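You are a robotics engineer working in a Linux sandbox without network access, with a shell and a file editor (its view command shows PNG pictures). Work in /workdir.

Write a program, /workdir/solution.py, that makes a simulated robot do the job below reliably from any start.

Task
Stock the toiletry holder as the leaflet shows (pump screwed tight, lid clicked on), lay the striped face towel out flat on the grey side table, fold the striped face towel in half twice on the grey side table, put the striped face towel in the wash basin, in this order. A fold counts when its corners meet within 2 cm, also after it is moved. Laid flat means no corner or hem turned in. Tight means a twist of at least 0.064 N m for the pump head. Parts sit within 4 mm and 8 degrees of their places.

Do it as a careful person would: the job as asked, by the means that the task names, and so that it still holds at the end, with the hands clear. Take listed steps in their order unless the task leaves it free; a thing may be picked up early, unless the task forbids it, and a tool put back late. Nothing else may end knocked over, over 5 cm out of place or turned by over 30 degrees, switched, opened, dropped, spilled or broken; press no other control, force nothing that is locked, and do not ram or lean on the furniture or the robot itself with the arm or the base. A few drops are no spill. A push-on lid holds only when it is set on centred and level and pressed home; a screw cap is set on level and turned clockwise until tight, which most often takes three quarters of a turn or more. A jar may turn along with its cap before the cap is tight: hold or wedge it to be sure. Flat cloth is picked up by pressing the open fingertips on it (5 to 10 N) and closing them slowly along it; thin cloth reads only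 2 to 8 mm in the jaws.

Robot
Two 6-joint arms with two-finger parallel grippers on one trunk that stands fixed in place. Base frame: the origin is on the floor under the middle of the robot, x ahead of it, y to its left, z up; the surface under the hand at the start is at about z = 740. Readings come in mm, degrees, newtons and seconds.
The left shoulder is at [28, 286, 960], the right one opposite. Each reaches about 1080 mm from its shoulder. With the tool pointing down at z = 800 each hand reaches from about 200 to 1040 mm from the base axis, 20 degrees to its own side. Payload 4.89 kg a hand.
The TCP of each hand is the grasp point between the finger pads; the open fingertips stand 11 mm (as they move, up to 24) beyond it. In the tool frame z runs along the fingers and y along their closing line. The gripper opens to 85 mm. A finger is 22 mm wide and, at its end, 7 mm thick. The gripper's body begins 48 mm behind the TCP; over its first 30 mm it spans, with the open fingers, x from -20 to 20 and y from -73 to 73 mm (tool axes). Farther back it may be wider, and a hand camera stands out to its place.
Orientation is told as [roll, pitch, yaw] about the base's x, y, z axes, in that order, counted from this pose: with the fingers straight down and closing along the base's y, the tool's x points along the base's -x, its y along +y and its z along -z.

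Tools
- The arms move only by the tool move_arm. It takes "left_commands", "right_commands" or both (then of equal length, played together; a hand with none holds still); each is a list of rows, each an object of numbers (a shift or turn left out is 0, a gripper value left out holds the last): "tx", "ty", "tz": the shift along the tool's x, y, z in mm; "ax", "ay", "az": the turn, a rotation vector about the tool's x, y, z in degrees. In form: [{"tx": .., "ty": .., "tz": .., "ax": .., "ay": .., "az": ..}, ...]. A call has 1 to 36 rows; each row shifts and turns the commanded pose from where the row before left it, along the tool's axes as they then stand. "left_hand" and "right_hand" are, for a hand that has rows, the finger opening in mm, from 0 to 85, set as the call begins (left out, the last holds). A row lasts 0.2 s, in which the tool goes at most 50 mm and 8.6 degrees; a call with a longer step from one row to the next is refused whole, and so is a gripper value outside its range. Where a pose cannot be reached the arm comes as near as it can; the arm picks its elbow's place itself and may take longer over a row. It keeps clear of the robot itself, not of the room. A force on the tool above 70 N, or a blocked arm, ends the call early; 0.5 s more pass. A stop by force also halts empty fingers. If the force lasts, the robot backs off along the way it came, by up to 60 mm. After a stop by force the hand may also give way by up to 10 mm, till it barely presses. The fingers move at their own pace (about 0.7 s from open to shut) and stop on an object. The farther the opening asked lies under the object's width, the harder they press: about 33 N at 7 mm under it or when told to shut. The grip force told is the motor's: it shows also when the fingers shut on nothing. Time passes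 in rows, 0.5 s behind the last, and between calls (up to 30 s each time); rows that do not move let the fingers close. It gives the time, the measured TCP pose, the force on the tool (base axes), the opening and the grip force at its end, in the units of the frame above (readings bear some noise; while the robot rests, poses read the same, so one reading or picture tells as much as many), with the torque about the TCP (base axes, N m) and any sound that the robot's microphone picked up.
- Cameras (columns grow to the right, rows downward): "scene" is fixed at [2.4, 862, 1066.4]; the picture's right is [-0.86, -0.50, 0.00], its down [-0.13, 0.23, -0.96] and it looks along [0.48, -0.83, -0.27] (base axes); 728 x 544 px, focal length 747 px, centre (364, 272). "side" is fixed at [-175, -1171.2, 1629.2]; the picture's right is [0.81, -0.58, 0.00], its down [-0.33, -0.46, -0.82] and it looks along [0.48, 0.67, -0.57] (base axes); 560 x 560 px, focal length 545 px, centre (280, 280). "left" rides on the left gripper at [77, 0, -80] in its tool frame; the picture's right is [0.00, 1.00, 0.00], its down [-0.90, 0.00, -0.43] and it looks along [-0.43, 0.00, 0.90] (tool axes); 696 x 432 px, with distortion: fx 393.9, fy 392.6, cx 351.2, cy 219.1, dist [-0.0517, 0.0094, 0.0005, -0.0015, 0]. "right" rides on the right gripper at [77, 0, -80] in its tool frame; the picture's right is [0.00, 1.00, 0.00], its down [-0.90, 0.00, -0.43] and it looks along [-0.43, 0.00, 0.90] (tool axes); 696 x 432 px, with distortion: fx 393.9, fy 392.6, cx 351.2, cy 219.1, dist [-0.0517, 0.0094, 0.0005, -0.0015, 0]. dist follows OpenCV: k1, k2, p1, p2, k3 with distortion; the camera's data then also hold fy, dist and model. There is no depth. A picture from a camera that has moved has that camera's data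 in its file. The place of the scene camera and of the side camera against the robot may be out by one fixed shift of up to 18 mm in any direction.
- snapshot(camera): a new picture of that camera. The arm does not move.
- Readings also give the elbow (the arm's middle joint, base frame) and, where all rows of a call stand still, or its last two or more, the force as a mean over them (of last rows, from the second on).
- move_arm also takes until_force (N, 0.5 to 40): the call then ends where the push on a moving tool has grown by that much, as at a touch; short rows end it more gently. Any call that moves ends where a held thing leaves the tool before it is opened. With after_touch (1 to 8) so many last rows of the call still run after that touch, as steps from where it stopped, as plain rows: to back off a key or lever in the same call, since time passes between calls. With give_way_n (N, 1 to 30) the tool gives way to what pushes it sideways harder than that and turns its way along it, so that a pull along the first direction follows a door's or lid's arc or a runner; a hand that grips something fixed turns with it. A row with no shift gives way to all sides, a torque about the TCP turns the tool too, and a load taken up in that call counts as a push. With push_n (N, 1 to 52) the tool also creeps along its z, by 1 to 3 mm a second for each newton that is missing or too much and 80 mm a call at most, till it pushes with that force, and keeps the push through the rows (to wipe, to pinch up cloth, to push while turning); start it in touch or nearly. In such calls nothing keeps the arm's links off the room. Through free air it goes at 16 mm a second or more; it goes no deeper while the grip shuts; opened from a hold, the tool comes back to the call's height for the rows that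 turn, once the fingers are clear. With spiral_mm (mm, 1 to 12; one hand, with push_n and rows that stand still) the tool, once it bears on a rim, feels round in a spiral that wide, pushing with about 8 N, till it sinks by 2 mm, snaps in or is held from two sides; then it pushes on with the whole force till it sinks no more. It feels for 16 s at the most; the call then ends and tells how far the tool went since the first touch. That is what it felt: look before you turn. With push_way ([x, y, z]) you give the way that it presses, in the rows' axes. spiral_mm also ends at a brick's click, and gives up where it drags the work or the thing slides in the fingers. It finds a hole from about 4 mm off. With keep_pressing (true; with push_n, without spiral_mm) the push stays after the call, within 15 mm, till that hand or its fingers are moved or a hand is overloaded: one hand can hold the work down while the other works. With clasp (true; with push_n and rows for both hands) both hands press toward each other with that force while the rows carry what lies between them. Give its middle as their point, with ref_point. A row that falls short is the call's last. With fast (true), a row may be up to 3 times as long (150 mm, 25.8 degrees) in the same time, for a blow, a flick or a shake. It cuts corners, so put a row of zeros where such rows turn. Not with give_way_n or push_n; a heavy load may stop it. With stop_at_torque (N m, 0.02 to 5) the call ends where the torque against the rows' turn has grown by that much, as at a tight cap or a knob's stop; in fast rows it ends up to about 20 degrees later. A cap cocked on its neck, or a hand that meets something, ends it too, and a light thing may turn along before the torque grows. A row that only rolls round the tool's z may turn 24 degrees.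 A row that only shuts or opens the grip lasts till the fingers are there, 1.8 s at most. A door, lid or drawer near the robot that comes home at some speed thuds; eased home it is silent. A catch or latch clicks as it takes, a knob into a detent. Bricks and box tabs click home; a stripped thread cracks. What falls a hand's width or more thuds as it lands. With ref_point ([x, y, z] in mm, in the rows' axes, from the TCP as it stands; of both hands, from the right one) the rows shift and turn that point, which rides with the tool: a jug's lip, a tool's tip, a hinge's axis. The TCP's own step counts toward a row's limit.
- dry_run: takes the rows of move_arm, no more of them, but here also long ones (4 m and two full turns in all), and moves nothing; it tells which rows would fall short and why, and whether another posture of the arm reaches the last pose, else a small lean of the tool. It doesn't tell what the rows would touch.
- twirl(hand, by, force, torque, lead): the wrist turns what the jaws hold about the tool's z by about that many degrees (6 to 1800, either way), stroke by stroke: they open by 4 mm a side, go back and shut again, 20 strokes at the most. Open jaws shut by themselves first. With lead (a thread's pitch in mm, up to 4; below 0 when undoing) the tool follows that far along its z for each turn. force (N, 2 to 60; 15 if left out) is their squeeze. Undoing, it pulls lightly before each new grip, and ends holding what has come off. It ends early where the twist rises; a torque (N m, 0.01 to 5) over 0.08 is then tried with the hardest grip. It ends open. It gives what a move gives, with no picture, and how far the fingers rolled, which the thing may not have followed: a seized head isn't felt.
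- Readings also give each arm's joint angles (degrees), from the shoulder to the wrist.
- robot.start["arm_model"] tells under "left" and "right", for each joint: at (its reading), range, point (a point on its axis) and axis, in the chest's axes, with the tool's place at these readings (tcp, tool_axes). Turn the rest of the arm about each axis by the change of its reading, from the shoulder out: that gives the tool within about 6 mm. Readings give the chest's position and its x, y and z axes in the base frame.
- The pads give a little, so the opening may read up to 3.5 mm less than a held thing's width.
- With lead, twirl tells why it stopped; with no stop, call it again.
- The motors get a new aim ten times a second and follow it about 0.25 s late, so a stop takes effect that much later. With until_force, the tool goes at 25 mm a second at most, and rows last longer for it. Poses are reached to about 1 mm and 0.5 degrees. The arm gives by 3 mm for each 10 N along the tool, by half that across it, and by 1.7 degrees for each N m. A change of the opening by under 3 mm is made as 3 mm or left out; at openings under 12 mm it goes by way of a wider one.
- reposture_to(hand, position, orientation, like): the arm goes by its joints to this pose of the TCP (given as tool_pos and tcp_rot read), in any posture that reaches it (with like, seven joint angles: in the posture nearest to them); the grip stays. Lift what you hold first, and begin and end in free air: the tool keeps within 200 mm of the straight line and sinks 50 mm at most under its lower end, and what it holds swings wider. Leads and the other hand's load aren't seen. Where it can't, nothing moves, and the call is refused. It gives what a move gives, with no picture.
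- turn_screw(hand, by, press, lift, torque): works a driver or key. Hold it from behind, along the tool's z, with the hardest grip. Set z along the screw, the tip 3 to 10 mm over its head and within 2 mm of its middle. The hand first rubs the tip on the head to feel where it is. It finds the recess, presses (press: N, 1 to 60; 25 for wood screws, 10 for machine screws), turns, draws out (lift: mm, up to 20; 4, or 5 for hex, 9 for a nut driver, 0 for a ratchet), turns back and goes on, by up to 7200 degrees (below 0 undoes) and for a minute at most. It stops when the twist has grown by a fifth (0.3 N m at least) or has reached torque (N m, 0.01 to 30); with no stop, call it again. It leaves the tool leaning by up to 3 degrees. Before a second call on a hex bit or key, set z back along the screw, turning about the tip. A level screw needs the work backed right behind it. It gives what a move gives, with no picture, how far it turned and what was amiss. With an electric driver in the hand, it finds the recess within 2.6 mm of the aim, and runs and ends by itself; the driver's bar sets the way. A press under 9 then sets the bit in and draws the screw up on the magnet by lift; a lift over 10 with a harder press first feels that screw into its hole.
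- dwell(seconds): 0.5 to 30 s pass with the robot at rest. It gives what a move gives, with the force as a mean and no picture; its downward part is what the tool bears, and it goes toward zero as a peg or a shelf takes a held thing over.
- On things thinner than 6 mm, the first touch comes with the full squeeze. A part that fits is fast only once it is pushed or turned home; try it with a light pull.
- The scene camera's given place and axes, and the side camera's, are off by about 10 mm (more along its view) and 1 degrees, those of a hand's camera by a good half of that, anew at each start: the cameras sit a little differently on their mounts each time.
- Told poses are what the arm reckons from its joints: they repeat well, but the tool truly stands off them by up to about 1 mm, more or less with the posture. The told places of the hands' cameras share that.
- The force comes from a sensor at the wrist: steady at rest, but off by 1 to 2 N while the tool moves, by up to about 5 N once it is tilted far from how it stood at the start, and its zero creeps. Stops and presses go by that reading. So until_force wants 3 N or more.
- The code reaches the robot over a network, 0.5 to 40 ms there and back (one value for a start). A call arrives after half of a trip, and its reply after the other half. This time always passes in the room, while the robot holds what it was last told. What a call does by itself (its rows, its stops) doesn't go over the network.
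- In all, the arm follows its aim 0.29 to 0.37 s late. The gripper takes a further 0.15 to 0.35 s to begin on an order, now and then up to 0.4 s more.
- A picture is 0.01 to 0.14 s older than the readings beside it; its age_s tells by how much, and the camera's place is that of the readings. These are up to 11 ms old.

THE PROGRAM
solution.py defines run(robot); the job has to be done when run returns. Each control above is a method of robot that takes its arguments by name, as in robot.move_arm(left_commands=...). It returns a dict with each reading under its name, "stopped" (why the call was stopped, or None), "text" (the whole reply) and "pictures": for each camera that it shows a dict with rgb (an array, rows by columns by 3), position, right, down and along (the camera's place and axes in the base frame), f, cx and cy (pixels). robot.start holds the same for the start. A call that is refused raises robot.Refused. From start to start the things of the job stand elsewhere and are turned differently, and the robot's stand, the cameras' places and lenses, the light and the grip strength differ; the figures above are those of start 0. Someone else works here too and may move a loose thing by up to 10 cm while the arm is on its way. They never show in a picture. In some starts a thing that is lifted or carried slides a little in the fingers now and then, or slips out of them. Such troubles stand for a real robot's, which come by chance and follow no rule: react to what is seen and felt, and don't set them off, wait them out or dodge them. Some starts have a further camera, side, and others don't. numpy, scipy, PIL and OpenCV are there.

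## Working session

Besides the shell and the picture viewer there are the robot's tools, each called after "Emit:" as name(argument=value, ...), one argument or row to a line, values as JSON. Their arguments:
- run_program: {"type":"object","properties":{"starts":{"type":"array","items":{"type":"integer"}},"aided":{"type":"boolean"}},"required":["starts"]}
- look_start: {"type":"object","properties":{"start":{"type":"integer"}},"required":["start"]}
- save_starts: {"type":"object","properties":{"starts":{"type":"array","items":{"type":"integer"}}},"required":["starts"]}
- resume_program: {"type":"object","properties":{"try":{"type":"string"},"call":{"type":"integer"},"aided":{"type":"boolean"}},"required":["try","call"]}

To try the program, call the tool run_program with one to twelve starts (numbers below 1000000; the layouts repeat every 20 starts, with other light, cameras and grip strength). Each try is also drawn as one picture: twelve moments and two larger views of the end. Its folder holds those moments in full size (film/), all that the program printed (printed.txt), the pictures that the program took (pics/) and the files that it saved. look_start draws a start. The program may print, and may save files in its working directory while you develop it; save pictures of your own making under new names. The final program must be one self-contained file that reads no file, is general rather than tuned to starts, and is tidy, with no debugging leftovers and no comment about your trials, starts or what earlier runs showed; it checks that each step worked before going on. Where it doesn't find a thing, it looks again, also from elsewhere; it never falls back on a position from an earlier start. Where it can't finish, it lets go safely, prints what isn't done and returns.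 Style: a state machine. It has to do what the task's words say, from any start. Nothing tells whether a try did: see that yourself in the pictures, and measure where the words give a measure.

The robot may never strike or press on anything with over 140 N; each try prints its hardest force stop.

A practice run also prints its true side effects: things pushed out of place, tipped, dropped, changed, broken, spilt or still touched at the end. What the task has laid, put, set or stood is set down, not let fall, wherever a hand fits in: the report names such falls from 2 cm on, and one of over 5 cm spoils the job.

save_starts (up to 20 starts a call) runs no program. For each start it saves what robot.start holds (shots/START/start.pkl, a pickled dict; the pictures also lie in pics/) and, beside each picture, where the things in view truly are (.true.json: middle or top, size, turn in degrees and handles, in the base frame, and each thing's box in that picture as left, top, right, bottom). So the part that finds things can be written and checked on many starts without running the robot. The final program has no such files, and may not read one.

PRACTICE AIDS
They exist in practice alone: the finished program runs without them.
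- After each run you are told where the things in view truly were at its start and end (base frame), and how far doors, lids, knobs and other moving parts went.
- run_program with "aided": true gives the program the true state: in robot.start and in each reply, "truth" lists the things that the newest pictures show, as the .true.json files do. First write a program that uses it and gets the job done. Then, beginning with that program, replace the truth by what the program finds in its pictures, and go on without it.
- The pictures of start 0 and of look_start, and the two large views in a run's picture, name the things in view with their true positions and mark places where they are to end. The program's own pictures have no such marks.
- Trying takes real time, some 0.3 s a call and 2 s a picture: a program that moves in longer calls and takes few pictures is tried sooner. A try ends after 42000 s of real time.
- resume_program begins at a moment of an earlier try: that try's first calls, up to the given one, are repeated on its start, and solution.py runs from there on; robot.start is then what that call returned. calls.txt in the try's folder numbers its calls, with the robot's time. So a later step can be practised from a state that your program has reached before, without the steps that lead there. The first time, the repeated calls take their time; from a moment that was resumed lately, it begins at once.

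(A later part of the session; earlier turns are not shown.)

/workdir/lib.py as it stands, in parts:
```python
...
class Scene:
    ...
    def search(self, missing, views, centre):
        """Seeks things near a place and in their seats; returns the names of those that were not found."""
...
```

View /workdir/v/a.png

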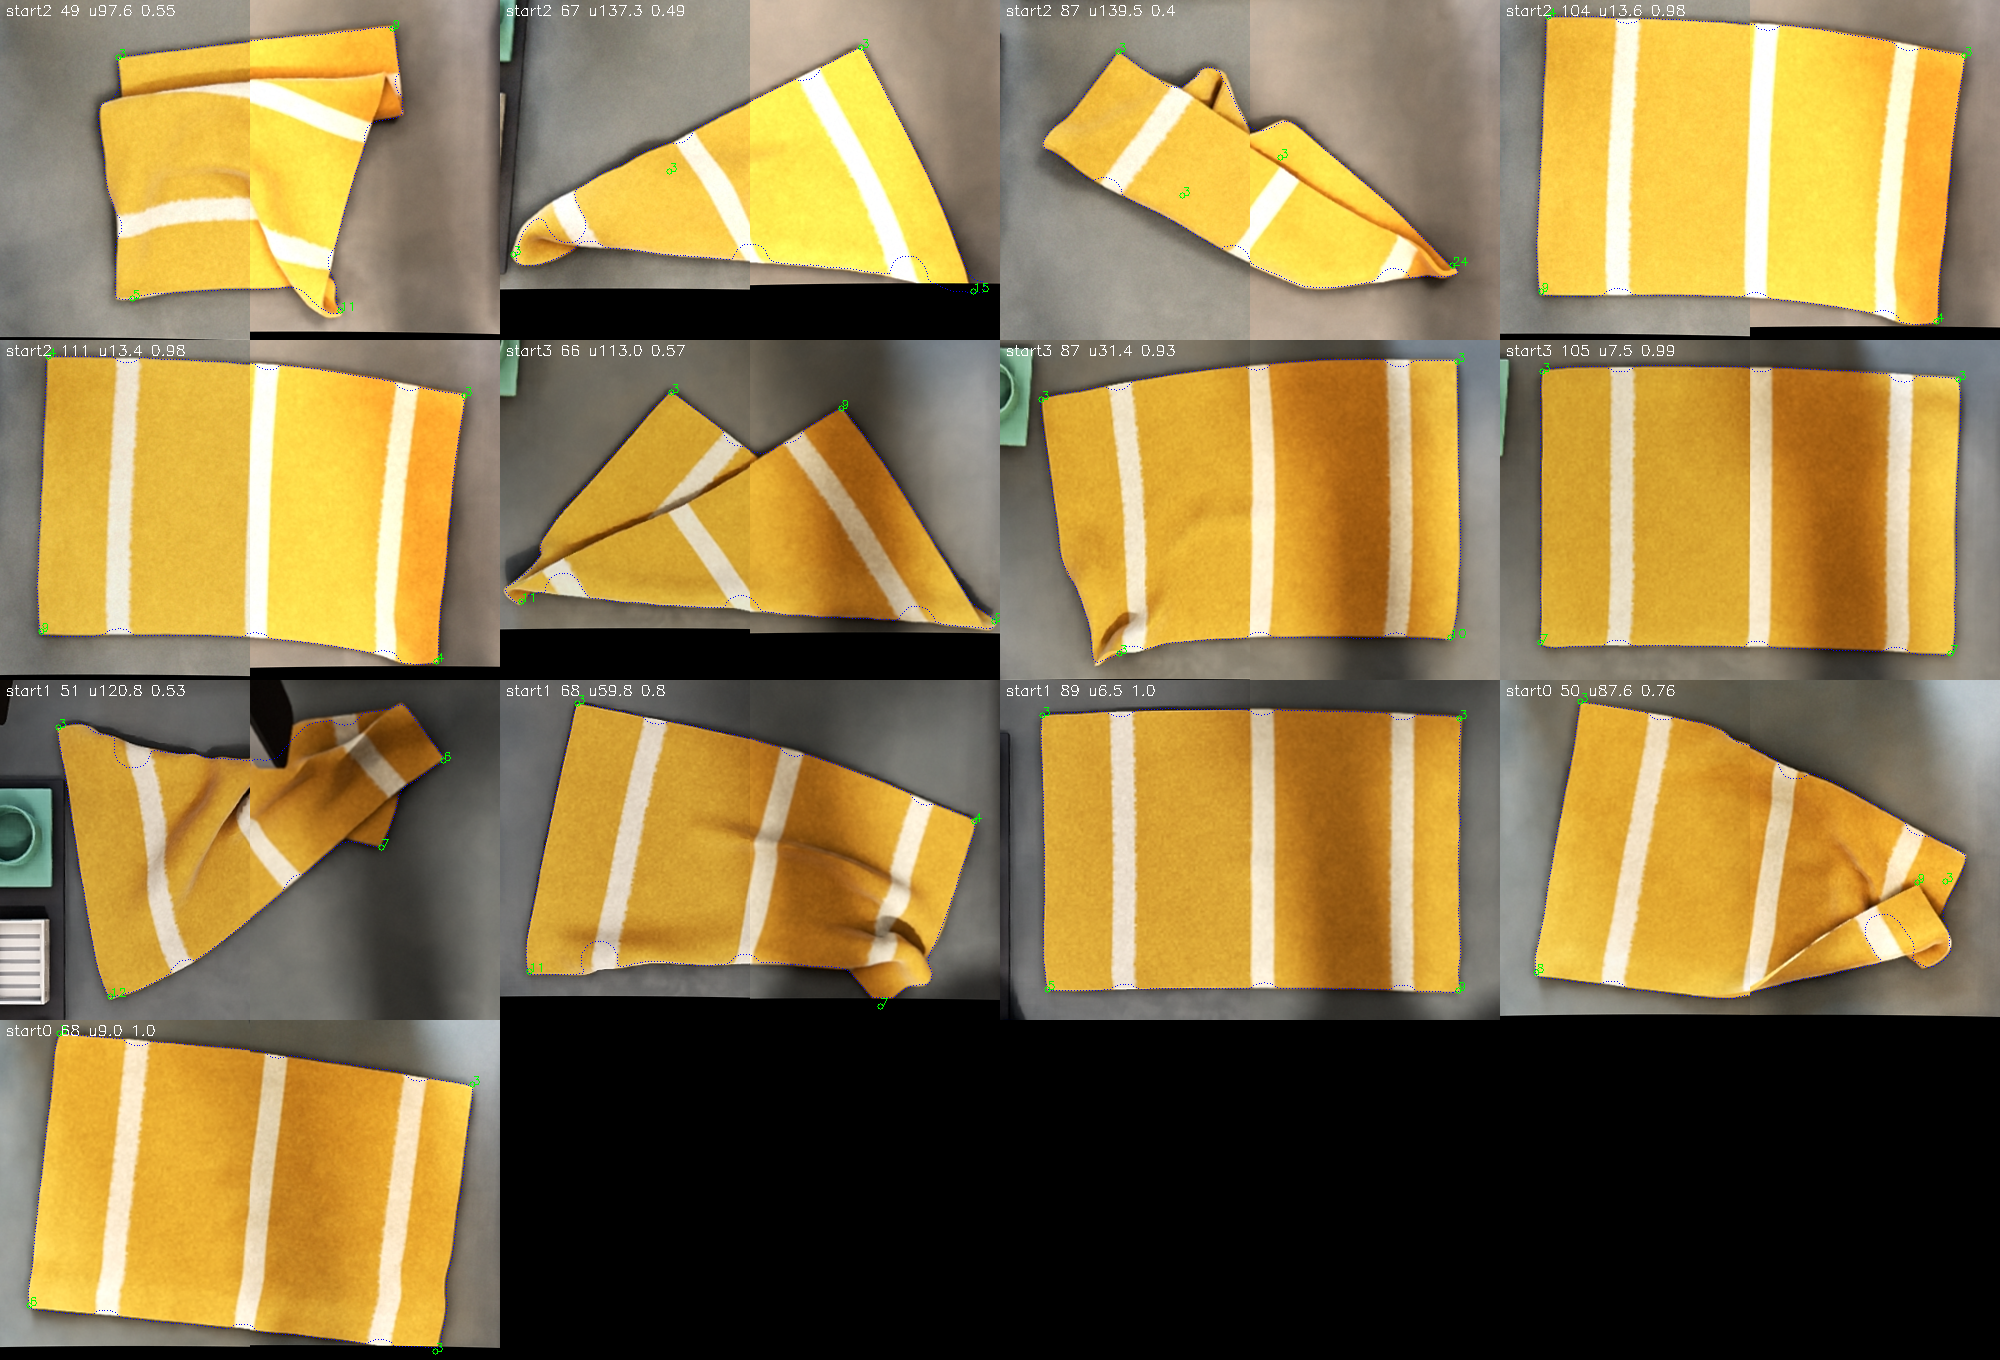

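```bash
cd /workdir; export OMP_NUM_THREADS=1 OPENBLAS_NUM_THREADS=1; python - <<'E'
import json
def show(run,a,b):
    for l in open(f'runs/{run}/log.jsonl'):
        d=json.loads(l)
        if a<=d['n']<=b and d['name']!='snapshot':
            r=d['reply'];k=d['args']
            print(d['n'],len(k.get('left_commands',k.get('right_commands',[]))),{x:y for x,y in k.items() if 'commands' not in x},r.get('stopped'))
            for h in('left','right'): print('    ',h,r[h+'_tool_pos'],r[h+'_tcp_rot'],r[h+'_joint angles'],r[h+'_ft_force'])
            t=r['text']
            import re
            for line in t.split('\n'):
                if re.search('short|reach|keep|clear',line): print('    T',line[:300])
show('026_start11',105,123)
show('026_start11',36,38)
show('026_start4',36,38)
E
```

```text
107 2 {} None
     left [281.4, 75.5, 812.2] [9.0, -0.3, 173.6] [33.0, 7.7, 0.0, 141.5, 153.0, 81.8, -153.1] [0.0, 0.4, -0.1]
     right [516.9, -211.3, 812.0] [-8.9, -0.2, -91.8] [8.4, 21.5, 0.0, 116.0, 128.7, 88.6, 100.1] [0.6, 0.7, 0.8]
108 9 {'until_force': 4} None
     left [281.6, 75.2, 769.2] [9.3, 0.2, 174.2] [33.0, 16.3, 0.0, 143.3, 164.1, 81.8, -152.5] [-0.3, 0.4, 0.0]
     right [516.9, -210.2, 770.0] [-8.9, -0.2, -92.3] [8.5, 26.4, 0.0, 117.4, 135.1, 88.5, 100.6] [-0.3, 0.6, 1.0]
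109 3 {'push_n': 7} None
     left [281.7, 74.3, 765.8] [9.0, 0.1, 174.2] [33.3, 17.1, 0.0, 143.2, 164.6, 82.0, -152.3] [-1.8, 2.3, 8.3]
     right [516.6, -210.6, 766.5] [-8.8, -0.1, -92.3] [8.4, 26.8, 0.0, 117.6, 135.7, 88.5, 100.6] [-1.3, 0.6, 2.1]
110 1 {'push_n': 7, 'left_hand': 0.0, 'right_hand': 0.0} None
     left [281.5, 73.2, 768.0] [9.5, 0.5, 174.0] [33.2, 16.8, 0.0, 143.4, 165.0, 81.8, -152.4] [-2.2, -1.2, 8.6]
     right [516.2, -210.4, 766.9] [-8.9, -0.1, -92.3] [8.4, 26.8, 0.0, 117.6, 135.5, 88.5, 100.6] [-1.5, -0.5, 7.0]
111 19 {} None
     left [341.0, 73.9, 894.4] [7.8, 1.6, 155.6] [29.0, 0.8, 0.0, 129.7, 132.8, 82.4, -175.4] [-1.3, 0.0, -0.6]
     right [538.9, -223.9, 899.3] [-7.4, 0.6, -86.2] [6.8, 14.4, 0.0, 109.6, 116.7, 89.0, 92.9] [-1.1, -0.3, 0.1]
    T left hand out of reach, approached as far as the arm can: row 6 (row 6: joint 6 at its end (1 is at the shoulder); short by 9.0 mm and 3.0 degrees)
112 36 {'until_force': 3} None
     left [342.7, 72.8, 896.3] [7.3, 1.7, 155.1] [29.4, 1.0, 0.0, 129.1, 132.4, 82.8, -175.5] [-0.8, 0.4, -1.0]
     right [540.2, -225.7, 901.1] [-7.0, 0.3, -85.8] [6.7, 14.2, 0.0, 109.6, 116.8, 89.4, 92.5] [-0.7, 0.1, -0.4]
    T left hand out of reach, approached as far as the arm can: row 2 (row 2: joint 6 at its end (1 is at the shoulder); short by 5.0 mm and 1.0 degrees)
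113 36 {'until_force': 3} None
     left [342.7, 72.5, 897.4] [6.9, 1.8, 155.2] [29.6, 0.9, 0.0, 129.0, 132.3, 83.3, -175.1] [-0.5, -0.3, -1.3]
     right [542.0, -228.1, 904.0] [-7.1, 0.3, -85.4] [6.5, 14.1, 0.0, 109.2, 116.3, 89.5, 91.9] [-0.1, 1.0, -0.3]
    T left hand out of reach, approached as far as the arm can: row 2 (row 2: joint 6 at its end (1 is at the shoulder); short by 5.0 mm and 1.0 degrees)
114 36 {'until_force': 3} None
     left [343.2, 73.4, 898.2] [6.4, 1.9, 154.8] [29.8, 0.9, 0.0, 128.8, 132.1, 83.7, -175.5] [-0.3, -0.2, -1.6]
     right [543.7, -230.4, 906.7] [-6.9, 0.7, -84.7] [6.1, 13.9, 0.0, 109.1, 116.2, 89.2, 90.7] [-0.2, 1.7, 0.5]
    T left hand out of reach, approached as far as the arm can: row 2 (row 2: joint 6 at its end (1 is at the shoulder); short by 5.0 mm and 1.0 degrees)
115 8 {'until_force': 3} None
     left [341.1, 73.3, 899.3] [6.4, 1.9, 154.8] [29.9, 0.5, 0.0, 129.0, 132.0, 83.7, -175.3] [0.0, -0.4, -1.1]
     right [544.9, -233.0, 909.4] [-6.5, 0.4, -84.2] [5.9, 13.6, 0.0, 109.1, 116.2, 89.6, 90.1] [-0.4, 1.0, -0.2]
    T left hand out of reach, approached as far as the arm can: row 2 (row 2: joint 6 at its end (1 is at the shoulder); short by 5.0 mm and 1.0 degrees)
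116 36 {'until_force': 3} None
     left [342.2, 72.5, 901.1] [6.0, 2.0, 154.3] [30.2, 0.6, 0.0, 128.6, 131.6, 84.2, -175.5] [0.1, -0.2, -1.3]
     right [546.1, -234.8, 911.6] [-6.6, 0.4, -83.8] [5.7, 13.5, 0.0, 108.8, 115.7, 89.7, 89.5] [-0.6, 1.3, 0.0]
    T left hand out of reach, approached as far as the arm can: row 2 (row 2: joint 6 at its end (1 is at the shoulder); short by 5.0 mm and 1.0 degrees)
117 36 {'until_force': 3} None
     left [343.6, 72.6, 902.2] [5.6, 2.1, 154.4] [30.3, 0.7, 0.0, 128.3, 131.5, 84.6, -175.3] [-0.3, -0.2, -1.6]
     right [548.3, -237.4, 913.4] [-6.7, 0.4, -83.5] [5.5, 13.5, 0.0, 108.4, 115.3, 89.7, 88.9] [-1.2, 1.2, 0.4]
    T left hand out of reach, approached as far as the arm can: row 2 (row 2: joint 6 at its end (1 is at the shoulder); short by 5.0 mm and 1.0 degrees)
118 36 {'until_force': 3} None
     left [343.0, 72.7, 903.0] [5.2, 2.2, 153.9] [30.6, 0.5, 0.0, 128.3, 131.4, 85.0, -175.5] [-0.1, -1.5, -1.3]
     right [549.1, -240.1, 916.0] [-6.4, 0.9, -83.1] [5.0, 13.2, 0.0, 108.5, 115.3, 89.4, 88.0] [-1.0, 2.4, 0.1]
    T left hand out of reach, approached as far as the arm can: row 2 (row 2: joint 6 at its end (1 is at the shoulder); short by 5.0 mm and 1.0 degrees)
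119 8 {'until_force': 3} None
     left [341.5, 73.3, 904.0] [4.8, 1.9, 154.0] [30.8, 0.4, 0.0, 128.1, 130.7, 85.4, -175.2] [1.1, -1.8, -1.4]
     right [549.9, -242.3, 918.4] [-6.1, 0.6, -82.7] [4.9, 12.9, 0.0, 108.5, 115.3, 89.6, 87.5] [-1.8, 2.7, 0.4]
    T left hand out of reach, approached as far as the arm can: row 2 (row 2: joint 6 at its end (1 is at the shoulder); short by 5.0 mm and 1.0 degrees)
120 36 {} None
     left [341.9, 72.9, 905.4] [4.5, 2.2, 153.6] [31.1, 0.3, 0.0, 127.9, 130.8, 85.7, -175.3] [2.2, -4.3, -1.1]
     right [557.0, -245.3, 929.4] [-5.9, 0.5, -80.8] [4.6, 12.8, 0.0, 106.8, 113.8, 90.0, 85.4] [-3.2, 4.9, -0.5]
    T left hand out of reach, approached as far as the arm can: row 1 (row 1: joint 6 at its end (1 is at the shoulder); short by 27.0 mm and 8.0 degrees)
121 16 {} None
     left [340.9, -103.5, 770.3] [7.8, 5.2, 156.1] [46.6, 31.8, 0.0, 114.4, 154.0, 84.8, -157.4] [-5.6, 41.4, 35.3]
     right [373.6, -186.6, 794.8] [-6.3, 8.8, -83.1] [10.5, 10.0, 0.0, 139.0, 143.2, 80.8, 92.6] [14.1, -37.3, 9.9]
    T left hand out of reach, approached as far as the arm can: row 10 (row 10: the arm would meet the other arm; short by 21.0 mm and 0.0 degrees)
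    T right hand out of reach, approached as far as the arm can: row 10 (row 10: the arm would meet the other arm; short by 19.0 mm and 0.0 degrees)
122 1 {'left_hand': 24.0, 'right_hand': 24.0} None
     left [335.3, -101.0, 762.3] [8.4, 3.9, 155.8] [46.4, 32.3, 0.0, 114.9, 154.1, 83.7, -157.7] [-9.3, 33.1, 20.7]
     right [371.6, -187.6, 788.7] [-7.0, 7.0, -82.4] [11.5, 11.1, 0.0, 138.6, 143.2, 82.5, 93.1] [14.0, -36.5, -3.8]
123 5 {} None
     left [332.2, -99.7, 764.6] [8.2, 3.4, 155.6] [46.5, 31.9, 0.0, 115.0, 153.1, 83.7, -157.8] [-13.4, 36.4, 13.1]
     right [370.0, -188.2, 791.9] [-7.0, 6.3, -82.3] [12.0, 10.4, 0.0, 138.5, 142.4, 83.3, 93.5] [13.4, -37.7, -9.3]
    T left hand out of reach, approached as far as the arm can: row 1 (row 1: the arm would meet the other arm; short by 8.0 mm and 0.0 degrees)
    T right hand out of reach, approached as far as the arm can: row 1 (row 1: the arm would meet the other arm; short by 8.0 mm and 0.0 degrees)
38 14 {'fast': True, 'left_hand': 40.0, 'right_hand': 40.0} None
     left [526.2, 73.1, 911.3] [9.6, 0.8, 138.9] [19.4, 18.4, 0.0, 103.7, 119.3, 80.8, 158.0] [-0.9, 0.0, -0.7]
     right [396.8, 38.2, 924.8] [8.8, 0.9, -178.4] [43.2, 18.9, 0.0, 100.0, 113.7, 97.2, -138.0] [-0.3, 0.4, -0.6]
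    T right hand out of reach, approached as far as the arm can: row 11 (row 11: the arm would meet the other arm; short by 29.0 mm and 17.0 degrees)
38 14 {'fast': True, 'left_hand': 40.0, 'right_hand': 40.0} None
     left [665.8, 12.4, 925.8] [9.9, 1.4, 121.8] [20.4, 37.6, 0.0, 70.8, 103.4, 81.3, 141.7] [-0.3, -1.0, 0.0]
     right [549.3, -36.4, 940.4] [9.6, 1.7, 145.7] [28.0, 25.6, 0.0, 87.1, 104.9, 95.9, -117.1] [0.3, 0.2, -0.3]
    T right hand out of reach, approached as far as the arm can: row 10 (row 10: the arm would meet the other arm; short by 29.0 mm and 16.0 degrees)
```

```bash
cd /workdir; cat prog/55_scene.py; cat prog/60_stock.py
```

```text
# ---------------------------------------------------------------------------------------------
# What is known about the table
# ---------------------------------------------------------------------------------------------

# How far a thing is expected to have turned about, and shifted along, three axes.
SLIDING = (0.03, 0.03, 5, 8, 8, 0.03)
ANYHOW = (10, 10, 10, 10, 10, 10)


def note(*words):
    print(*words)


class Scene:
    def __init__(self):
        self.table = self.board = None
        self.heaps = []
        self.poses = {}
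        self.seated = {}  # each seated part's pose in its parent's frame
        self.fastened = set()

    def things(self, *without):
        return [(SHAPES[name], pose) for name, pose in self.poses.items() if name not in without]

    def bodies(self, *without):
        return Bodies(surroundings(self.table, self.board, self.heaps) + self.things(*without))

    def centre(self):
        """The place to look at: between the holder and the parts that are still to go into it."""
        if 'holder' not in self.poses:
            return carry(self.table, (-140, 345, 15))
        holder = place_of(self.poses['holder'])
        loose = [place_of(self.poses[name]) for name in SEATS if name in self.poses and name not in self.seated]
        return (holder + np.mean(loose or [holder], 0)) / 2 + 20 * Z

    def riders(self, name):
        return [child for child in self.seated if SEATS[child].parent == name]

    def put(self, name, pose):
        """Notes a thing's pose; what is seated on it goes along."""
        self.poses[name] = pose
        if name in self.seated:
            self.seated[name] = inverse(self.poses[SEATS[name].parent]) @ pose
        for child in self.riders(name):
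            self.put(child, pose @ self.seated[child])

    def seat(self, name, pose):
        """Notes that a part is in its seat, turned about the seat's axis as in the pose."""
        seat, parent = SEATS[name], self.poses[SEATS[name].parent]
        sunk = seat.travel * (name in self.fastened)
        self.seated[name] = shift(seat.offset - sunk * Z) @ turn(heading(parent[:3, :3].T @ pose[:3, 0]) * Z)
        self.put(name, parent @ self.seated[name])

    def agreement(self, name, pose, views, others):
        """The share of the thing's surface in sight that has its colour."""
        points = carry(pose, SHAPES[name].shell(-0.7, 200))
        seen, right = 0, 0
        for view in views:
            pixels = view.project(points)
            free = View.read(view.clear, pixels) > 0
            if others:
                free &= ~Bodies(others).hide(points, view.eye)
            seen += free.sum()
            right += View.read(colour_mask(view, COLOURS[name]).astype(np.uint8), pixels)[free].sum()
        return (right + 5) / (seen + 10)

    def track(self, name, views):
        """Refines a thing's pose; says whether the pictures bear it out."""
        if name not in self.poses:
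            return False
        others, (pose, share) = self.things(name), (None, OUT_OF_SIGHT)
        for spans in ((4, 2, 2), (12, 6, 3, 2)):
            if share < 1.5 * LEAST_SHARE[name]:
                pose, share = max((pose, share), fit(SHAPES[name], self.poses[name], views, others, spans, ANYHOW),
                                  key=share_of)
        note('  track', name, round(share, 2), round(self.agreement(name, pose, views, others), 2) if share > 0 else 0, share > 0 and (place_of(pose) - place_of(self.poses[name])).round(1))
        if share < LEAST_SHARE[name] or share < 0.6 and self.agreement(name, pose, views, others) < 0.3:
            return False
        self.put(name, pose)
        return True

    def sits(self, name, views):
        """Whether a part is down in its seat: the pictures show it neither perched on it nor gone."""
        shape, seat, others = SHAPES[name], self.poses[name], self.things(name)
        level, share = fit(shape, seat, views, others, (4, 2, 2), SLIDING, seat[:3, :3])
        _, best = fit(shape, seat, views, others, (12, 6, 3, 2), ANYHOW)
        across = norm((carry(inverse(self.poses[SEATS[name].parent]), place_of(level)) - SEATS[name].offset)[:2])
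        note('  sits', name, round(share, 2), round(best, 2), round(across, 1), round(self.agreement(name, level, views, others), 2))
        if best > share + 0.17 or share < LEAST_SHARE[name] and self.agreement(name, seat, views, others) < 0.3:
            return False
        if share > LEAST_SHARE[name] and across < 2.5:
            self.put(name, level)
        return share < 0.5 or across < 3.8

    def confirm(self, name, view, held=()):
        """Checks from close by that a thing is where it was, and splits a small difference."""
        shape, before, others = SHAPES[name], self.poses[name], self.things(name) + list(held)
        pose, share = fit(shape, before, [view], others, (12, 6, 4), SLIDING)
        if share == OUT_OF_SIGHT:
            return True
        old, new = (carry(place, shape.shell(0, 300)) for place in (before, pose))
        seen = View.read(view.clear, view.project(old)) > 0
        aside = np.sum(norm(np.cross(new - old, unit(old - view.eye))) * seen) / max(seen.sum(), 1)
        way = place_of(pose) - place_of(before)
        note('  confirm', name, round(share, 2), round(self.agreement(name, before, [view], others), 2), round(aside, 1), way.round(1), turn_between(before, pose).round(1))
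        if share < 0.35:
            return self.agreement(name, before, [view], others) > 0.35
        if norm(way) < 2.5:
            self.put(name, shift(way / 2) @ before @ turn(turn_between(before, pose) / 2))
        return aside < 4

    def locate(self, views, centre):
        """Finds the holder and all parts; returns the names of those that were not found."""
        if not self.track('holder', views) and self.search(['holder'], views, centre):
            return ['holder']
        missing = []
        for name in reversed(SEATS):
            if name in self.seated and (self.riders(name) or self.sits(name, views)):
                continue
            self.seated.pop(name, None)
            if not self.track(name, views):
                self.poses.pop(name, None)
                missing.append(name)
        return self.search(missing, views, centre)

    def search(self, missing, views, centre):
        """Seeks things near a place and in their seats; returns the names of those that were not found."""
        finder, lost = Finder(views, centre, 260) if missing else None, set(missing)
        for name in (name for name in COLOURS if name in missing):
            pose, share = finder.find(name, self.things(name, *(self.seated if name == 'holder' else ())))
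            note('  find', name, round(share, 2))
            if share > LEAST_SHARE[name]:
                self.put(name, pose)
                lost.remove(name)
        for name, seat in SEATS.items():
            if name in self.seated or seat.parent not in self.poses:
                continue
            if name in lost:
                self.poses[name] = seat_poses(name, self.poses[seat.parent])[0]
                if self.track(name, views):
                    lost.remove(name)
                else:
                    del self.poses[name]
            if name in self.poses and self.near_seat(name):
                self.seat(name, self.poses[name])
        return [name for name in missing if name in lost]

    def near_seat(self, name):
        seat, pose = SEATS[name], self.poses[name]
        seats = seat_poses(name, self.poses[seat.parent])
        offset = carry(inverse(seats[0]), place_of(pose))
        if seat.turns is ANY_TURN:
            angle = angle_between(seats[0][:3, 2], pose[:3, 2])
        else:
            angle = min(norm(turn_between(other, pose)) for other in seats)
        if norm(offset[:2]) < 20: note('  misfit', name, offset.round(1), round(angle, 1))
        return norm(offset[:2]) < 3.5 and -4 - seat.travel < offset[2] < max(3, seat.depth / 4) and angle < 6.5

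# ---------------------------------------------------------------------------------------------
# The job, as a state machine: each state does one step and returns the next state
# ---------------------------------------------------------------------------------------------

PARKED = {'left': tool_pose((450, 380, 1080)), 'right': tool_pose((420, -520, 1100))}
ROUND_VIEWS = ((-90, 10), (0, -10), (0, 45), (90, 10))
TIGHT = 0.11  # N m, well over what the task asks


def clicked(sounds):
    return 'snap' in sounds or 'click' in sounds


class Stocking:
    """The states that stock the holder, all with the left hand."""

    def __init__(self, robot):
        self.hands, self.scene = Hands(robot), Scene()
        self.arm = self.hands.arms['left']
        self.part = self.grasp = self.goal = self.origin = None
        self.holding = self.direct = False
        self.shunned = []

    def move(self, *poses, **options):
        """A move that nothing should stop."""
        stopped = self.hands.go(*poses, **options)
        if stopped:
            raise Setback(f'the hand was stopped: {stopped}')

    def fly(self, opening=85.0, **goals):
        """Moves empty hands between poses high above the things."""
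        ways = {hand: self.hands.arms[hand].sweep(self.hands.pose(hand), goal, 4) for hand, goal in goals.items()}
        if self.hands.follow(ways, step=130, twist=24, rest=2, fast=True, opening=opening):
            raise Setback('a hand was stopped on its way')

    def travel(self, goal, opening=None):
        """Brings the left hand, and the part that it holds, over everything in its way."""
        start, bodies = self.hands.pose(), self.scene.bodies(self.holding and self.part)
        points = hand_points(round(max(self.hands.width(), opening or 0) / 5) * 5)
        if self.holding:
            points = np.vstack([points, carry(inverse(self.grasp.tool), SHAPES[self.part].shell(0, 200))])
        wanted = min(15, *(bodies.gaps(carry(pose, points)).min() - 2 for pose in (start, goal)))
        count = 2 + int(max(norm(place_of(goal) - place_of(start)) / 25, norm(turn_between(start, goal)) / 12))
        for level in [0, *(max(start[2, 3], goal[2, 3]) + np.arange(0, 200, 25))]:
            first, last = (raised(pose, max(level - pose[2, 3], 0)) for pose in (start, goal))
            way = self.arm.sweep(first, last, count)
            if all(bodies.gaps(carry(pose, points)).min() > wanted for pose in way):
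                break
        way = [first] * int(first[2, 3] > start[2, 3] + 1) + way[1:-1:2] + [last] + [goal] * int(last[2, 3] > goal[2, 3] + 1)
        pace = {} if self.holding else {'step': 90, 'twist': 22, 'fast': True}
        self.move(*way, rest=2, opening=opening, **pace)
        if not self.hands.arrived(goal):
            raise Setback('the hand fell short of its goal')

    def rise(self, hand='left', height=960.0):
        pose = self.hands.pose(hand)
        if pose[2, 3] < height - 5:
            self.hands.go(raised(pose, height - pose[2, 3]), hand=hand)

    def look_round(self, centre, distance=370, stances=ROUND_VIEWS, hand='left'):
        views = []
        for yaw, pitch in stances[::-1] if self.hands.wrist(hand) > 0 else stances:
            poses = (viewpoint(centre, distance, yaw * part, pitch * part + 25 * (1 - part)) for part in (1, 0.6, 0.3, 0))
            pose = next((pose for pose in poses if self.hands.arms[hand].strain(pose) < math.inf), None)
            if pose is not None:
                self.fly(**{hand: pose})
                views.append(self.hands.snapshot(hand))
        return views

    def map_table(self):
        scene = self.scene
        self.fly(right=raised(self.hands.pose('right'), 40))
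        self.fly(right=PARKED['right'])
        views = self.look_round(vec(540, -20, TABLE_TOP), 480, [(-70, 10), (0, 10), (70, 10)])
        near_views = self.look_round(vec(470, 300, TABLE_TOP), 520, [(0, 25)])
        scene.table, _ = find_table(views + near_views)
        centre = scene.centre()
        near_views += self.look_round(centre)
        views += near_views
        self.hands.calibrate('left', views)
        scene.table, _ = find_table(views)
        scene.poses['leaflet'] = find_leaflet(views, scene.table)
        heaps = [(find_heap(views, scene.table, colour), height) for colour, height in ((GREEN, 112), (YELLOW, 70))]
        scene.heaps = [(*heap, height) for heap, height in heaps if heap]
        missing = scene.locate(near_views, centre)
        found = find_board(near_views, scene.table, scene.things())
        if found is None:
            raise Setback('the board was not found')
        scene.board, scene.poses['stand'] = found
        note('mapped', len(views), missing)
        return 'survey' if missing else self.choose_step()

    def survey(self):
        """Looks at all the parts; for any that is not to be seen, looks from other places too."""
        self.rise()
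        centre = self.scene.centre()
        views = self.look_round(centre)
        self.hands.calibrate('left', views)
        missing = self.scene.locate(views, centre)
        for x, y in ((-220, 380), (-140, 170), (-10, 345), (-200, -100)):
            if missing:
                centre = carry(self.scene.table, (x, y, 15))
                missing = self.scene.search(missing, self.look_round(centre, 330), centre)
        if missing:
            raise Setback('not found: ' + ', '.join(missing))
        self.scene.fastened &= set(self.scene.seated)
        return self.choose_step()

    def choose_step(self):
        """The state for the leaflet's first step that is not done."""
        for name in SEATS:
            self.part = name
            if name not in self.scene.seated:
                return 'take'
            if SEATS[name].travel and name not in self.scene.fastened:
                return 'screw' if name == 'pump' else 'press'
        return 'map_towel'

    def plan_shift(self, name, useful):
        """Plans to move a part to a handy place on the board; says whether there is a way."""
        bodies, pose = self.scene.bodies(name), self.scene.poses[name]
        picks = picks_of(self.arm, bodies, name, pose, HOLDS[name] + SHIFTING_HOLDS[name], self.shunned)
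        picks = list(itertools.islice(picks, 40))
        for place in handy_places(bodies, name, pose, self.scene.board) if picks else ():
            cost, grasp, goal = plan_move(self.arm, bodies, pose, picks, [place])
            if grasp and useful(place):
                self.part, self.grasp, self.goal = name, grasp, goal
                note('shift', name, round(cost, 1), grasp.width, place_of(place), round(heading(place[:3, 2])))
                return True
        return False

    def plan(self):
        """Plans to bring the part to its seat; else to a handier place; else to clear its neighbour away."""
        scene, name = self.scene, self.part
        bodies, pose = scene.bodies(name), scene.poses[name]
        seats = seat_poses(name, scene.poses[SEATS[name].parent])

        def to_seat(start):
            picks = picks_of(self.arm, bodies, name, start, HOLDS[name], self.shunned)
            return plan_move(self.arm, bodies, start, picks, seats, STARTING_TURN * (name == 'pump'))

        cost, self.grasp, self.goal = to_seat(pose)
        self.direct = not (cost > 11 and self.plan_shift(name, lambda place: to_seat(place)[0] < min(cost - 4, 13)))
        if self.grasp is None:
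            self.direct = False
            in_the_way = (other for other in SEATS if other != name and other not in scene.seated and
                          any(picks_of(self.arm, scene.bodies(name, other), name, pose, HOLDS[name] + SHIFTING_HOLDS[name])))
            if not any(self.plan_shift(other, lambda place: norm(place_of(place) - place_of(pose)) > 110)
                       for other in in_the_way):
                raise Setback(f'there is no way to take the {name}')
        note('plan', self.part, round(cost, 1), self.direct, self.grasp.width, self.grasp.opening, round(lean(pose @ self.grasp.tool)), round(lean(self.goal @ self.grasp.tool)))

    def take(self):
        """Looks at the part from close by, closes the fingers on it and lifts it."""
        self.plan()
        hands, scene, name, grasp = self.hands, self.scene, self.part, self.grasp
        before = scene.poses[name]
        self.shunned.append(before @ grasp.tool)
        self.travel(backed(before @ grasp.tool, BACK_OFF), grasp.opening)
        if not scene.confirm(name, hands.snapshot()):
            self.shunned.pop()
            raise Setback(f'the {name} is not where it was')
        tool = scene.poses[name] @ grasp.tool
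        self.move(backed(tool, 30))
        if hands.go(tool, step=5, until_force=6) and norm(place_of(hands.pose()) - place_of(tool)) > 2.5:
            raise Setback(f'the fingers met something on the way to the {name}')
        width = hands.grip(grasp.width - 8)
        note('  grip', width, hands.readings['left_grip_force'], hands.force(), carry(inverse(tool), place_of(hands.pose())))
        if not -4.5 < width - grasp.width < 3:
            raise Setback(f'the fingers did not close on the {name} as planned')
        self.origin, self.holding, hands.sounds = hands.pose(), True, ''
        scene.seated.pop(name, None)
        self.grasp = grasp._replace(tool=inverse(scene.poses.pop(name)) @ self.origin)
        self.move(raised(self.origin, BACK_OFF), step=20, rest=1)
        return 'bring' if self.direct else 'put_aside'

    def held_pose(self):
        return self.hands.pose() @ inverse(self.grasp.tool)

    def check_hold(self, view):
        """Sees whether the part has slid down in the fingers."""
        shape, tool, expected = SHAPES[self.part], view.tool, self.held_pose()
        others, across = self.scene.things(), tool[:3, 1]
        level = unit(np.cross(across, -Z))
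        axes = np.column_stack([level, across, np.cross(level, across)])
        _, share = fit(shape, expected, [view], others, (10,), (0.03, 0.03, 0.3, 0.1, 0.2, 0.1), axes)
        note('  hold', round(share, 2), self.hands.width())
        if share == OUT_OF_SIGHT or share > 0.55:
            return
        guesses = [shift(slide * axes[:, 2]) @ expected for slide in (2, 5, 8, 12)]
        pose, best = max((fit(shape, guess, [view], others, (14, 10), (0.03, 0.3, 0.3, 0.1, 0.2, 5), axes)
                          for guess in guesses), key=share_of)
        note('    moved?', round(best, 2), (axes.T @ expected[:3, :3] @ turn_between(expected, pose)).round(1), (axes.T @ (place_of(pose) - place_of(expected))).round(1))
        if best > max(share + 0.2, 0.6):
            self.grasp = self.grasp._replace(tool=inverse(pose) @ tool)

    def bring(self):
        """Carries the part over its seat, and makes sure of both."""
        hands, scene, name = self.hands, self.scene, self.part
        seat = SEATS[name]
        seated = inverse(scene.poses[seat.parent]) @ self.goal

        def over(height):
            return scene.poses[seat.parent] @ seated @ shift(height * Z) @ self.grasp.tool

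        clear = seat.depth - SHAPES[name].low[2] + 18
        self.travel(over(clear))
        view = hands.snapshot()
        self.check_hold(view)
        if not scene.confirm('bottle' if name == 'pump' else 'holder', view, [(SHAPES[name], self.held_pose())]):
            raise Setback('the holder is not where it was')
        if hands.go(over(clear), over(seat.depth + 5), step=5, until_force=5):
            raise Setback(f'the {name} met something above its seat')
        self.goal = scene.poses[seat.parent] @ seated
        return 'seat'

    def height_over_goal(self):
        return carry(inverse(self.goal), place_of(self.held_pose()))[2]

    def push(self, force, rows=3, **options):
        """Pushes the held part along its seat's axis."""
        way = self.hands.pose()[:3, :3].T @ -self.goal[:3, 2]
        return self.hands.send({'left': [STILL] * rows}, push_n=force, push_way=way.tolist(), **options)

    def seat(self):
        """Lowers the part into its seat, feeling round for it if the part stops on the rim."""
        hands, name = self.hands, self.part
        margin = max(3, SEATS[name].depth / 3)
        touched = hands.go(self.goal @ shift(-9 * Z) @ self.grasp.tool, step=2, until_force=4)
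        note('  seat', bool(touched), round(self.height_over_goal(), 1), hands.force())
        if not touched:
            raise Setback(f'the {name} found no seat')
        if self.height_over_goal() > margin and name != 'soap':
            self.push(8, spiral_mm=5)
            note('  spiral', round(self.height_over_goal(), 1), carry(inverse(self.goal), place_of(self.held_pose())), hands.force(), hands.readings['text'][:200])
            if self.height_over_goal() > margin + 1.5:
                raise Setback(f'the {name} does not go into its seat')
        if name == 'pump':
            pump = self.held_pose() @ shift(-1.5 * Z)
            hands.go(*(pump @ turn(-STARTING_TURN * part * Z) @ self.grasp.tool for part in np.linspace(0, 1, 6)))
            note('  started', hands.force(), hands.moment(), hands.readings['stopped'])
        self.release()
        self.scene.seat(name, self.scene.poses[name])
        self.shunned = []
        return 'survey'

    def release(self):
        if self.holding:
            self.scene.poses[self.part], self.holding = self.held_pose(), False
        self.hands.grip(self.grasp.width + 10)
        self.move(backed(self.hands.pose(), BACK_OFF), step=20)

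    def set_down(self, tool):
        """Lowers the held part from above the tool's pose until it rests, and lets it go."""
        self.move(raised(tool, 16), step=15)
        self.hands.go(raised(tool, -12), step=2.5, until_force=3.5)
        self.release()

    def put_aside(self):
        self.travel(raised(self.goal @ self.grasp.tool, 40))
        self.check_hold(self.hands.snapshot())
        self.set_down(self.goal @ self.grasp.tool)
        self.shunned = []
        return 'survey'

    def screw(self):
        """Turns the pump from above by half turns, so that its nozzle stays between the fingers."""
        hands, scene = self.hands, self.scene
        holder = scene.poses['holder']
        axis = frame(holder[:3, :3], carry(scene.poses['bottle'], (0, 0, 77 + finger_reach(29))))
        home = axis @ tool_pose((0, 0, 0), 90 - heading(holder[:3, 0]))
        stroke = 210 - (120 - heading(scene.poses['pump'][:3, 1])) % 180
        start = home @ turn((180 - stroke) * Z)
        self.travel(backed(start, BACK_OFF), 52)
        if not scene.confirm('holder', hands.snapshot()):
            raise Setback('the holder is not where it was')
        if hands.go(start, step=5, until_force=6):
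            raise Setback('the fingers met something on the way to the pump')
        turned, tight = 0.0, False
        while not tight and turned < 1300:
            self.move(*self.arm.sweep(hands.pose(), start, 4), twist=22, fast=True, rest=1)
            if not 25 < hands.grip(21) < 32:
                raise Setback('the fingers did not close on the collar of the pump')
            wrist = hands.wrist()
            tight = self.tighten(wrist - stroke, 10.0 if turned + stroke < 600 else 4.0)
            turned += wrist - hands.wrist()
            note('  stroke', round(turned), tight, carry(inverse(start), place_of(hands.pose())), hands.force(), hands.moment())
            hands.grip(52)
            start, stroke = home, 180
        self.move(backed(hands.pose(), BACK_OFF), step=20)
        if tight:
            scene.fastened.add('pump')
        scene.seat('pump', scene.poses['pump'] @ turn(-turned * Z))
        return 'survey' if tight else 'take'

    def tighten(self, last_wrist, pace):
        """Turns the held collar until the wrist is at an angle; says whether it got tight on the way."""
        hands = self.hands
        zero = hands.moment()[2]
        while hands.wrist() > last_wrist + 5:
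            rows = [{'az': pace}] * math.ceil((hands.wrist() - last_wrist) / pace - 0.4)
            if hands.send({'left': rows}, push_n=5, stop_at_torque=0.08) is None:
                break
            twists = []
            while len(twists) < 2 or twists[-1] > 0.04 and len(twists) < 10:
                hands.send({'left': [{'az': 3.0}]})
                twists.append(hands.moment()[2] - zero)
                note('    step', hands.wrist(), round(twists[-1], 2))
                if sum(twists[-2:]) > 2 * TIGHT:
                    return True
        return False

    def press(self):
        """Presses the lid with the fingertips on both sides of its spout, until it is heard to click."""
        hands, scene = self.hands, self.scene
        self.goal = lid = scene.poses['lid']
        bodies = scene.bodies('lid', 'beaker')
        tools = [lid @ tool_pose((0, 0, 10.8 + finger_reach(33)), yaw) for yaw in ANY_TURN]
        tool = min(tools, key=lambda tool: pose_cost(self.arm, bodies, tool, 33, 33))
        self.travel(backed(tool, 45), 33)
        if not scene.confirm('lid', hands.snapshot()):
            raise Setback('the lid is not where it was')
        self.move(backed(tool, 12))
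        if not hands.go(backed(tool, -6), step=3, until_force=4):
            raise Setback('the fingers did not find the lid')
        for force in (12, 20, 30, 40, 50):
            if not clicked(hands.sounds):
                self.push(force, 4)
                note('  press', force, hands.force(), carry(inverse(tool), place_of(hands.pose())), hands.sounds)
        self.move(backed(tool, 45), step=15, opening=38)
        if not clicked(hands.sounds):
            return 'take'
        scene.fastened.add('lid')
        scene.seat('lid', lid)
        return 'survey'

    def recover(self):
        """After a setback: puts back what the hand still holds, and draws the hand away."""
        hands = self.hands
        if self.holding and hands.width() > self.grasp.width - 4.5:
            hands.go(raised(hands.pose(), 60), step=20)
            self.travel(raised(self.origin, 45))
            self.set_down(self.origin)
        elif hands.pose()[2, 3] < 950:
            self.holding = False
            hands.grip(hands.width() + 12)
            hands.go(backed(hands.pose(), 45), step=15)
        self.holding = False
        return 'survey' if self.scene.board is not None else 'map_table'
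```

```bash
cd /workdir; cat t17.py t10.py t14.py; cat prog/30_table.py | sed -n '1,133p'
```

```text
from t8 import *
lib.note=lambda *a:None
def rect(run,n,h=755,H=105,W=150,sc=1.5):
    j=job_at(run,n);V,D=views_at(j,run,n+1,1);t=next((d['truth']['striped face towel'] for d in D if 'striped face towel' in d['truth']),None)
    mid=place_of(j.scene.poses['basin'])
    g=np.stack(np.meshgrid(-np.arange(-H,H,1./sc),np.arange(-W,W,1./sc),[0.],indexing='ij'),-1)[:,:,0][...,[1,0,2]]+[mid[0],mid[1],h]
    im=cv2.remap(V[0].rgb[:,:,::-1],V[0].project(g).astype(np.float32),None,cv2.INTER_CUBIC)
    U=lambda q:(int(round(sc*(W+(q[0]-mid[0])))),int(round(sc*(H-(q[1]-mid[1])))))
    for i,c in enumerate(t['own_corners']): cv2.circle(im,U(c),3,(0,255,0),1);cv2.putText(im,f'{i}',U(c),0,.4,(0,0,0))
    cv2.putText(im,run+f' {n}',(5,15),0,.5,(255,0,0))
    return im
ims=[]
for st in sys.argv[2:]:
    run=f'{sys.argv[1]}_start{st}'
    for _,n in states(run,('stow','finish'))[1:]: ims.append(rect(run,n))
cv2.imwrite('v/a.png',grid(ims,4))
from dv import *
import lib,types
lib.note=print
class R: pass
def job_at(run,n):
    s=state(run,n);r=R();r.start=s['start'];j=Job(r);vars(j.scene).update(s['scene']);j.spot=s['job']['spot'];j.hands.mounts=s['mounts'];return j
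def views_at(j,run,n,k=2):
    D=[d for d in devlib.load(run) if d['n']>=n][:k]
    V=[View(d['pic'],rpy_pose(d['reading'],d['cam']),d['reading'][d['cam']+'_grip_width'],j.hands.mounts[d['cam']]) for d in D]
    face = [(0, y, z) for y in np.linspace(-222, 222, 9) for z in np.linspace(0, 310, 9)]
    for v in V: v.blank(carry(j.scene.poses['leaflet'], face))
    return V,D
if __name__=='__main__':
  for st,n in ((0,36),(3,36),(11,36),(16,36),(2,65),(5,65),(16,52),(14,52),(3,52),(0,52),(11,52)):
    run=f'017_start{st}';j=job_at(run,n+1);V,D=views_at(j,run,n)
    t=time.time();o=j.outline(V);tips,tools=j.choose_tips(o)
    print(st,n,o.whole,round(time.time()-t,2),{h:(tips[h].place[:2].round().tolist(),round(heading(tools[h][:3,1])-90),round(j.clearance(h,tools[h],40))) for h in tips})
from t8 import *
lib.note=lambda *a:None
def rect(run,n,h=755,k=0,H=95,W=135,sc=1.7):
    j=job_at(run,n);V,D=views_at(j,run,n+1);t=next((d['truth']['striped face towel'] for d in D if 'striped face towel' in d['truth']),None)
    mid=np.mean(t['corners'],0)
    g=np.stack(np.meshgrid(-np.arange(-H,H,1./sc),-np.arange(-W,W,1./sc),[0.],indexing='ij'),-1)[:,:,0]+[mid[0],mid[1],h]
    im=cv2.remap(V[k].rgb[:,:,::-1],V[k].project(g).astype(np.float32),None,cv2.INTER_CUBIC)
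    U=lambda q:(int(round(sc*(W-(q[1]-mid[1])))),int(round(sc*(H-(q[0]-mid[0])))))
    for i,c in enumerate(t['own_corners']): cv2.circle(im,U(c),3,(0,255,0),1);cv2.putText(im,f'{c[2]-740:.0f}',U(c),0,.4,(0,255,0))
    cv2.putText(im,run,(5,15),0,.5,(255,255,255))
    return im
if __name__=='__main__':
    ims=[]
    run='019_start4';ims.append(rect(run,states(run,('fold_long',))[0][1],743,0,95*1.7,135*1.7,1)[:323,:459])
    for st in sys.argv[2:]:
        run=f'{sys.argv[1]}_start{st}';ims.append(rect(run,states(run,('stow',))[0][1],k=1))
    ims=[cv2.resize(i,(459,323)) for i in ims]
    cv2.imwrite('v/a.png',grid(ims,3))

# ---------------------------------------------------------------------------------------------
# The table seen from above
# ---------------------------------------------------------------------------------------------

TABLE_SIZE = vec(690, 990)
LEAFLET_WIDTH = 420.0

GREY = [((0, 0, 25), (180, 80, 255))]
DULL = [((0, 0, 0), (180, 100, 200))]
PINK = [((150, 35, 70), (180, 170, 255)), ((0, 35, 70), (8, 170, 255))]
GREEN = [((55, 120, 20), (92, 255, 170))]
YELLOW = [((13, 125, 60), (30, 255, 255))]

MAP_CELL = 2.5
MAP_POINTS = np.stack(np.meshgrid(np.arange(100, 1150, MAP_CELL), np.arange(-750, 750, MAP_CELL), [0.0],
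                                  indexing='ij'), -1)[:, :, 0].astype(np.float32)


def map_of(views, height, feature, points=MAP_POINTS):
    """The mean of a feature of the pictures over a level plane; NaN where no picture shows it."""
    total, count = 0.0, 0.0
    for view in views:
        pixels = view.project(points + height * Z).astype(np.float32)
        seen = cv2.remap(view.clear, pixels, None, cv2.INTER_NEAREST)
        total += seen * cv2.remap(feature(view).astype(np.float32), pixels, None, cv2.INTER_LINEAR)
        count += seen
    return np.where(count > 0, total / np.maximum(count, 1), np.nan).astype(np.float32)


def brightness(view):
    return 4 * np.log(view.rgb.max(2) + 10.0)


def coloured(ranges):
    return lambda view: colour_mask(view, ranges)


def within(pose, half_sizes):
    """The cells of the map that lie in a rectangle."""
    return np.all(np.abs(carry(inverse(pose), MAP_POINTS)[..., :2]) < half_sizes, -1)


def match_outline(plan, points, normals, yaws, allowed, height):
    """The pose at which the map is most often higher inside an outline than outside, and how often."""
    rows, columns = np.nonzero(allowed)
    margin = 260
    padded = np.pad(plan, margin, constant_values=np.nan)

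    def window(offset):
        i, j = np.round(offset[:2] / MAP_CELL).astype(int) + margin
        return padded[rows.min() + i:rows.max() + i + 1, columns.min() + j:columns.max() + j + 1]

    best = (None, 0.0)
    for yaw in yaws:
        inner, outer = (carry(turn(yaw * Z), points + side * normals) for side in (-3.5, 3.5))
        score = sum(np.nan_to_num(np.clip(window(a) - window(b), -1, 1)) for a, b in zip(inner, outer))
        score = cv2.GaussianBlur(score, (3, 3), 0)[rows - rows.min(), columns - columns.min()] / len(points)
        k = score.argmax()
        if score[k] > best[1]:
            best = (shift(MAP_POINTS[rows[k], columns[k]] + height * Z) @ turn(yaw * Z), score[k])
    return best


def find_table(views):
    plan = map_of(views, TABLE_TOP, coloured(GREY))
    return match_outline(plan, *ring(*TABLE_SIZE / 2, 0, 12), [0], within(shift((630, 0, 0)), (250, 300)), TABLE_TOP)


def board_guesses(views, table):
    """Likely poses of the dark board, the best first."""
    plan = -map_of(views, BOARD_TOP, brightness)
    plan[~(map_of(views, BOARD_TOP, coloured(DULL)) > 0.7) | ~within(table, TABLE_SIZE / 2 + 10)] = np.nan
    allowed = within(table @ shift((-70, 300, 0)), (135, 130))
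    for _ in range(5):
        pose, _ = match_outline(plan, *ring(160, 120, 0, 20), range(-30, 31, 2), allowed, BOARD_TOP)
        if pose is None:
            return
        yield fit(SHAPES['board'], pose, views, spans=(5, 3), give=(0.02, 0.02, 1, 3, 3, 0.1))[0]
        allowed &= ~within(pose, (12, 12))


def find_board(views, table, others):
    """The poses of the board and of the pump's stand, which is part of it."""
    for board in board_guesses(views, table):
        stand, share = fit(SHAPES['stand'], board @ shift((-20, 6, 0)), views, others,
                           give=(0.05, 0.05, 0.1, 10, 10, 0.5))
        if share > 0.35:
            return board, stand
    return None


def find_basin(views, table):
    plan = map_of(views, TABLE_TOP + 50, coloured(PINK))
    pose, _ = match_outline(plan, *ring(160, 105, 30, 20), range(-39, 40, 3),
                            within(table @ shift((-50, -320, 0)), (250, 200)), TABLE_TOP)
    if pose is None:
        return None, 0.0
    return max((fit(SHAPES['basin'], pose @ shift((x, y, 0)), views, spans=(10, 5, 3, 2),
                    give=(0.02, 0.02, 10, 30, 30, 0.2)) for x in (-12, 0, 12) for y in (-24, -12, 0, 12)),
               key=share_of)


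def find_leaflet(views, table):
    """The leaflet's pose, at the middle of its foot. It stands on the table and leans back."""
    plan = map_of(views, TABLE_TOP, brightness)
    half = LEAFLET_WIDTH / 2
    points = [(0, y, 0) for y in np.arange(-half + 5, half, 10)] + [(x, y, 0) for x in (8, 16, 24) for y in (-half, half)]
    normals = [-X if x == 0 else np.sign(y) * Y for x, y, _ in points]
    foot, _ = match_outline(plan, np.array(points), np.array(normals), range(-20, 21),
                            within(table @ shift((120, 0, 0)), (200, 140)), TABLE_TOP)
    return foot @ turn(18 * Y)


def find_heap(views, table, ranges):
    """The middle and the radius of the largest heap of cloth of a colour on the table."""
    mask = (map_of(views, TABLE_TOP + 15, coloured(ranges)) > 0.6) & within(table, TABLE_SIZE / 2 - 10)
    count, labels, stats, _ = cv2.connectedComponentsWithStats(cv2.erode(mask.astype(np.uint8), np.ones((5, 5))))
    if count < 2 or stats[1:, cv2.CC_STAT_AREA].max() < 600:
        return None
    points = MAP_POINTS[labels == 1 + stats[1:, cv2.CC_STAT_AREA].argmax()]
    (x, y), radius = cv2.minEnclosingCircle(np.ascontiguousarray(points[:, :2]))
    return vec(x, y, TABLE_TOP), radius


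def surroundings(table, board, heaps):
    """Rough shapes of what stands around the parts: both tables, the board, heaps of cloth."""
    placed = [(Shape(block(*TABLE_SIZE, -60, 0), block(1400, 600, -60, 44, y=TABLE_SIZE[1] / 2 + 325)), table),
              (SHAPES['board'], board)]
    for middle, radius, height in heaps:
        placed.append((Shape(drum(1.5 * radius, 0, 35, soft=15), drum(radius, 0, height, soft=30)), shift(middle)))
    return placed
```

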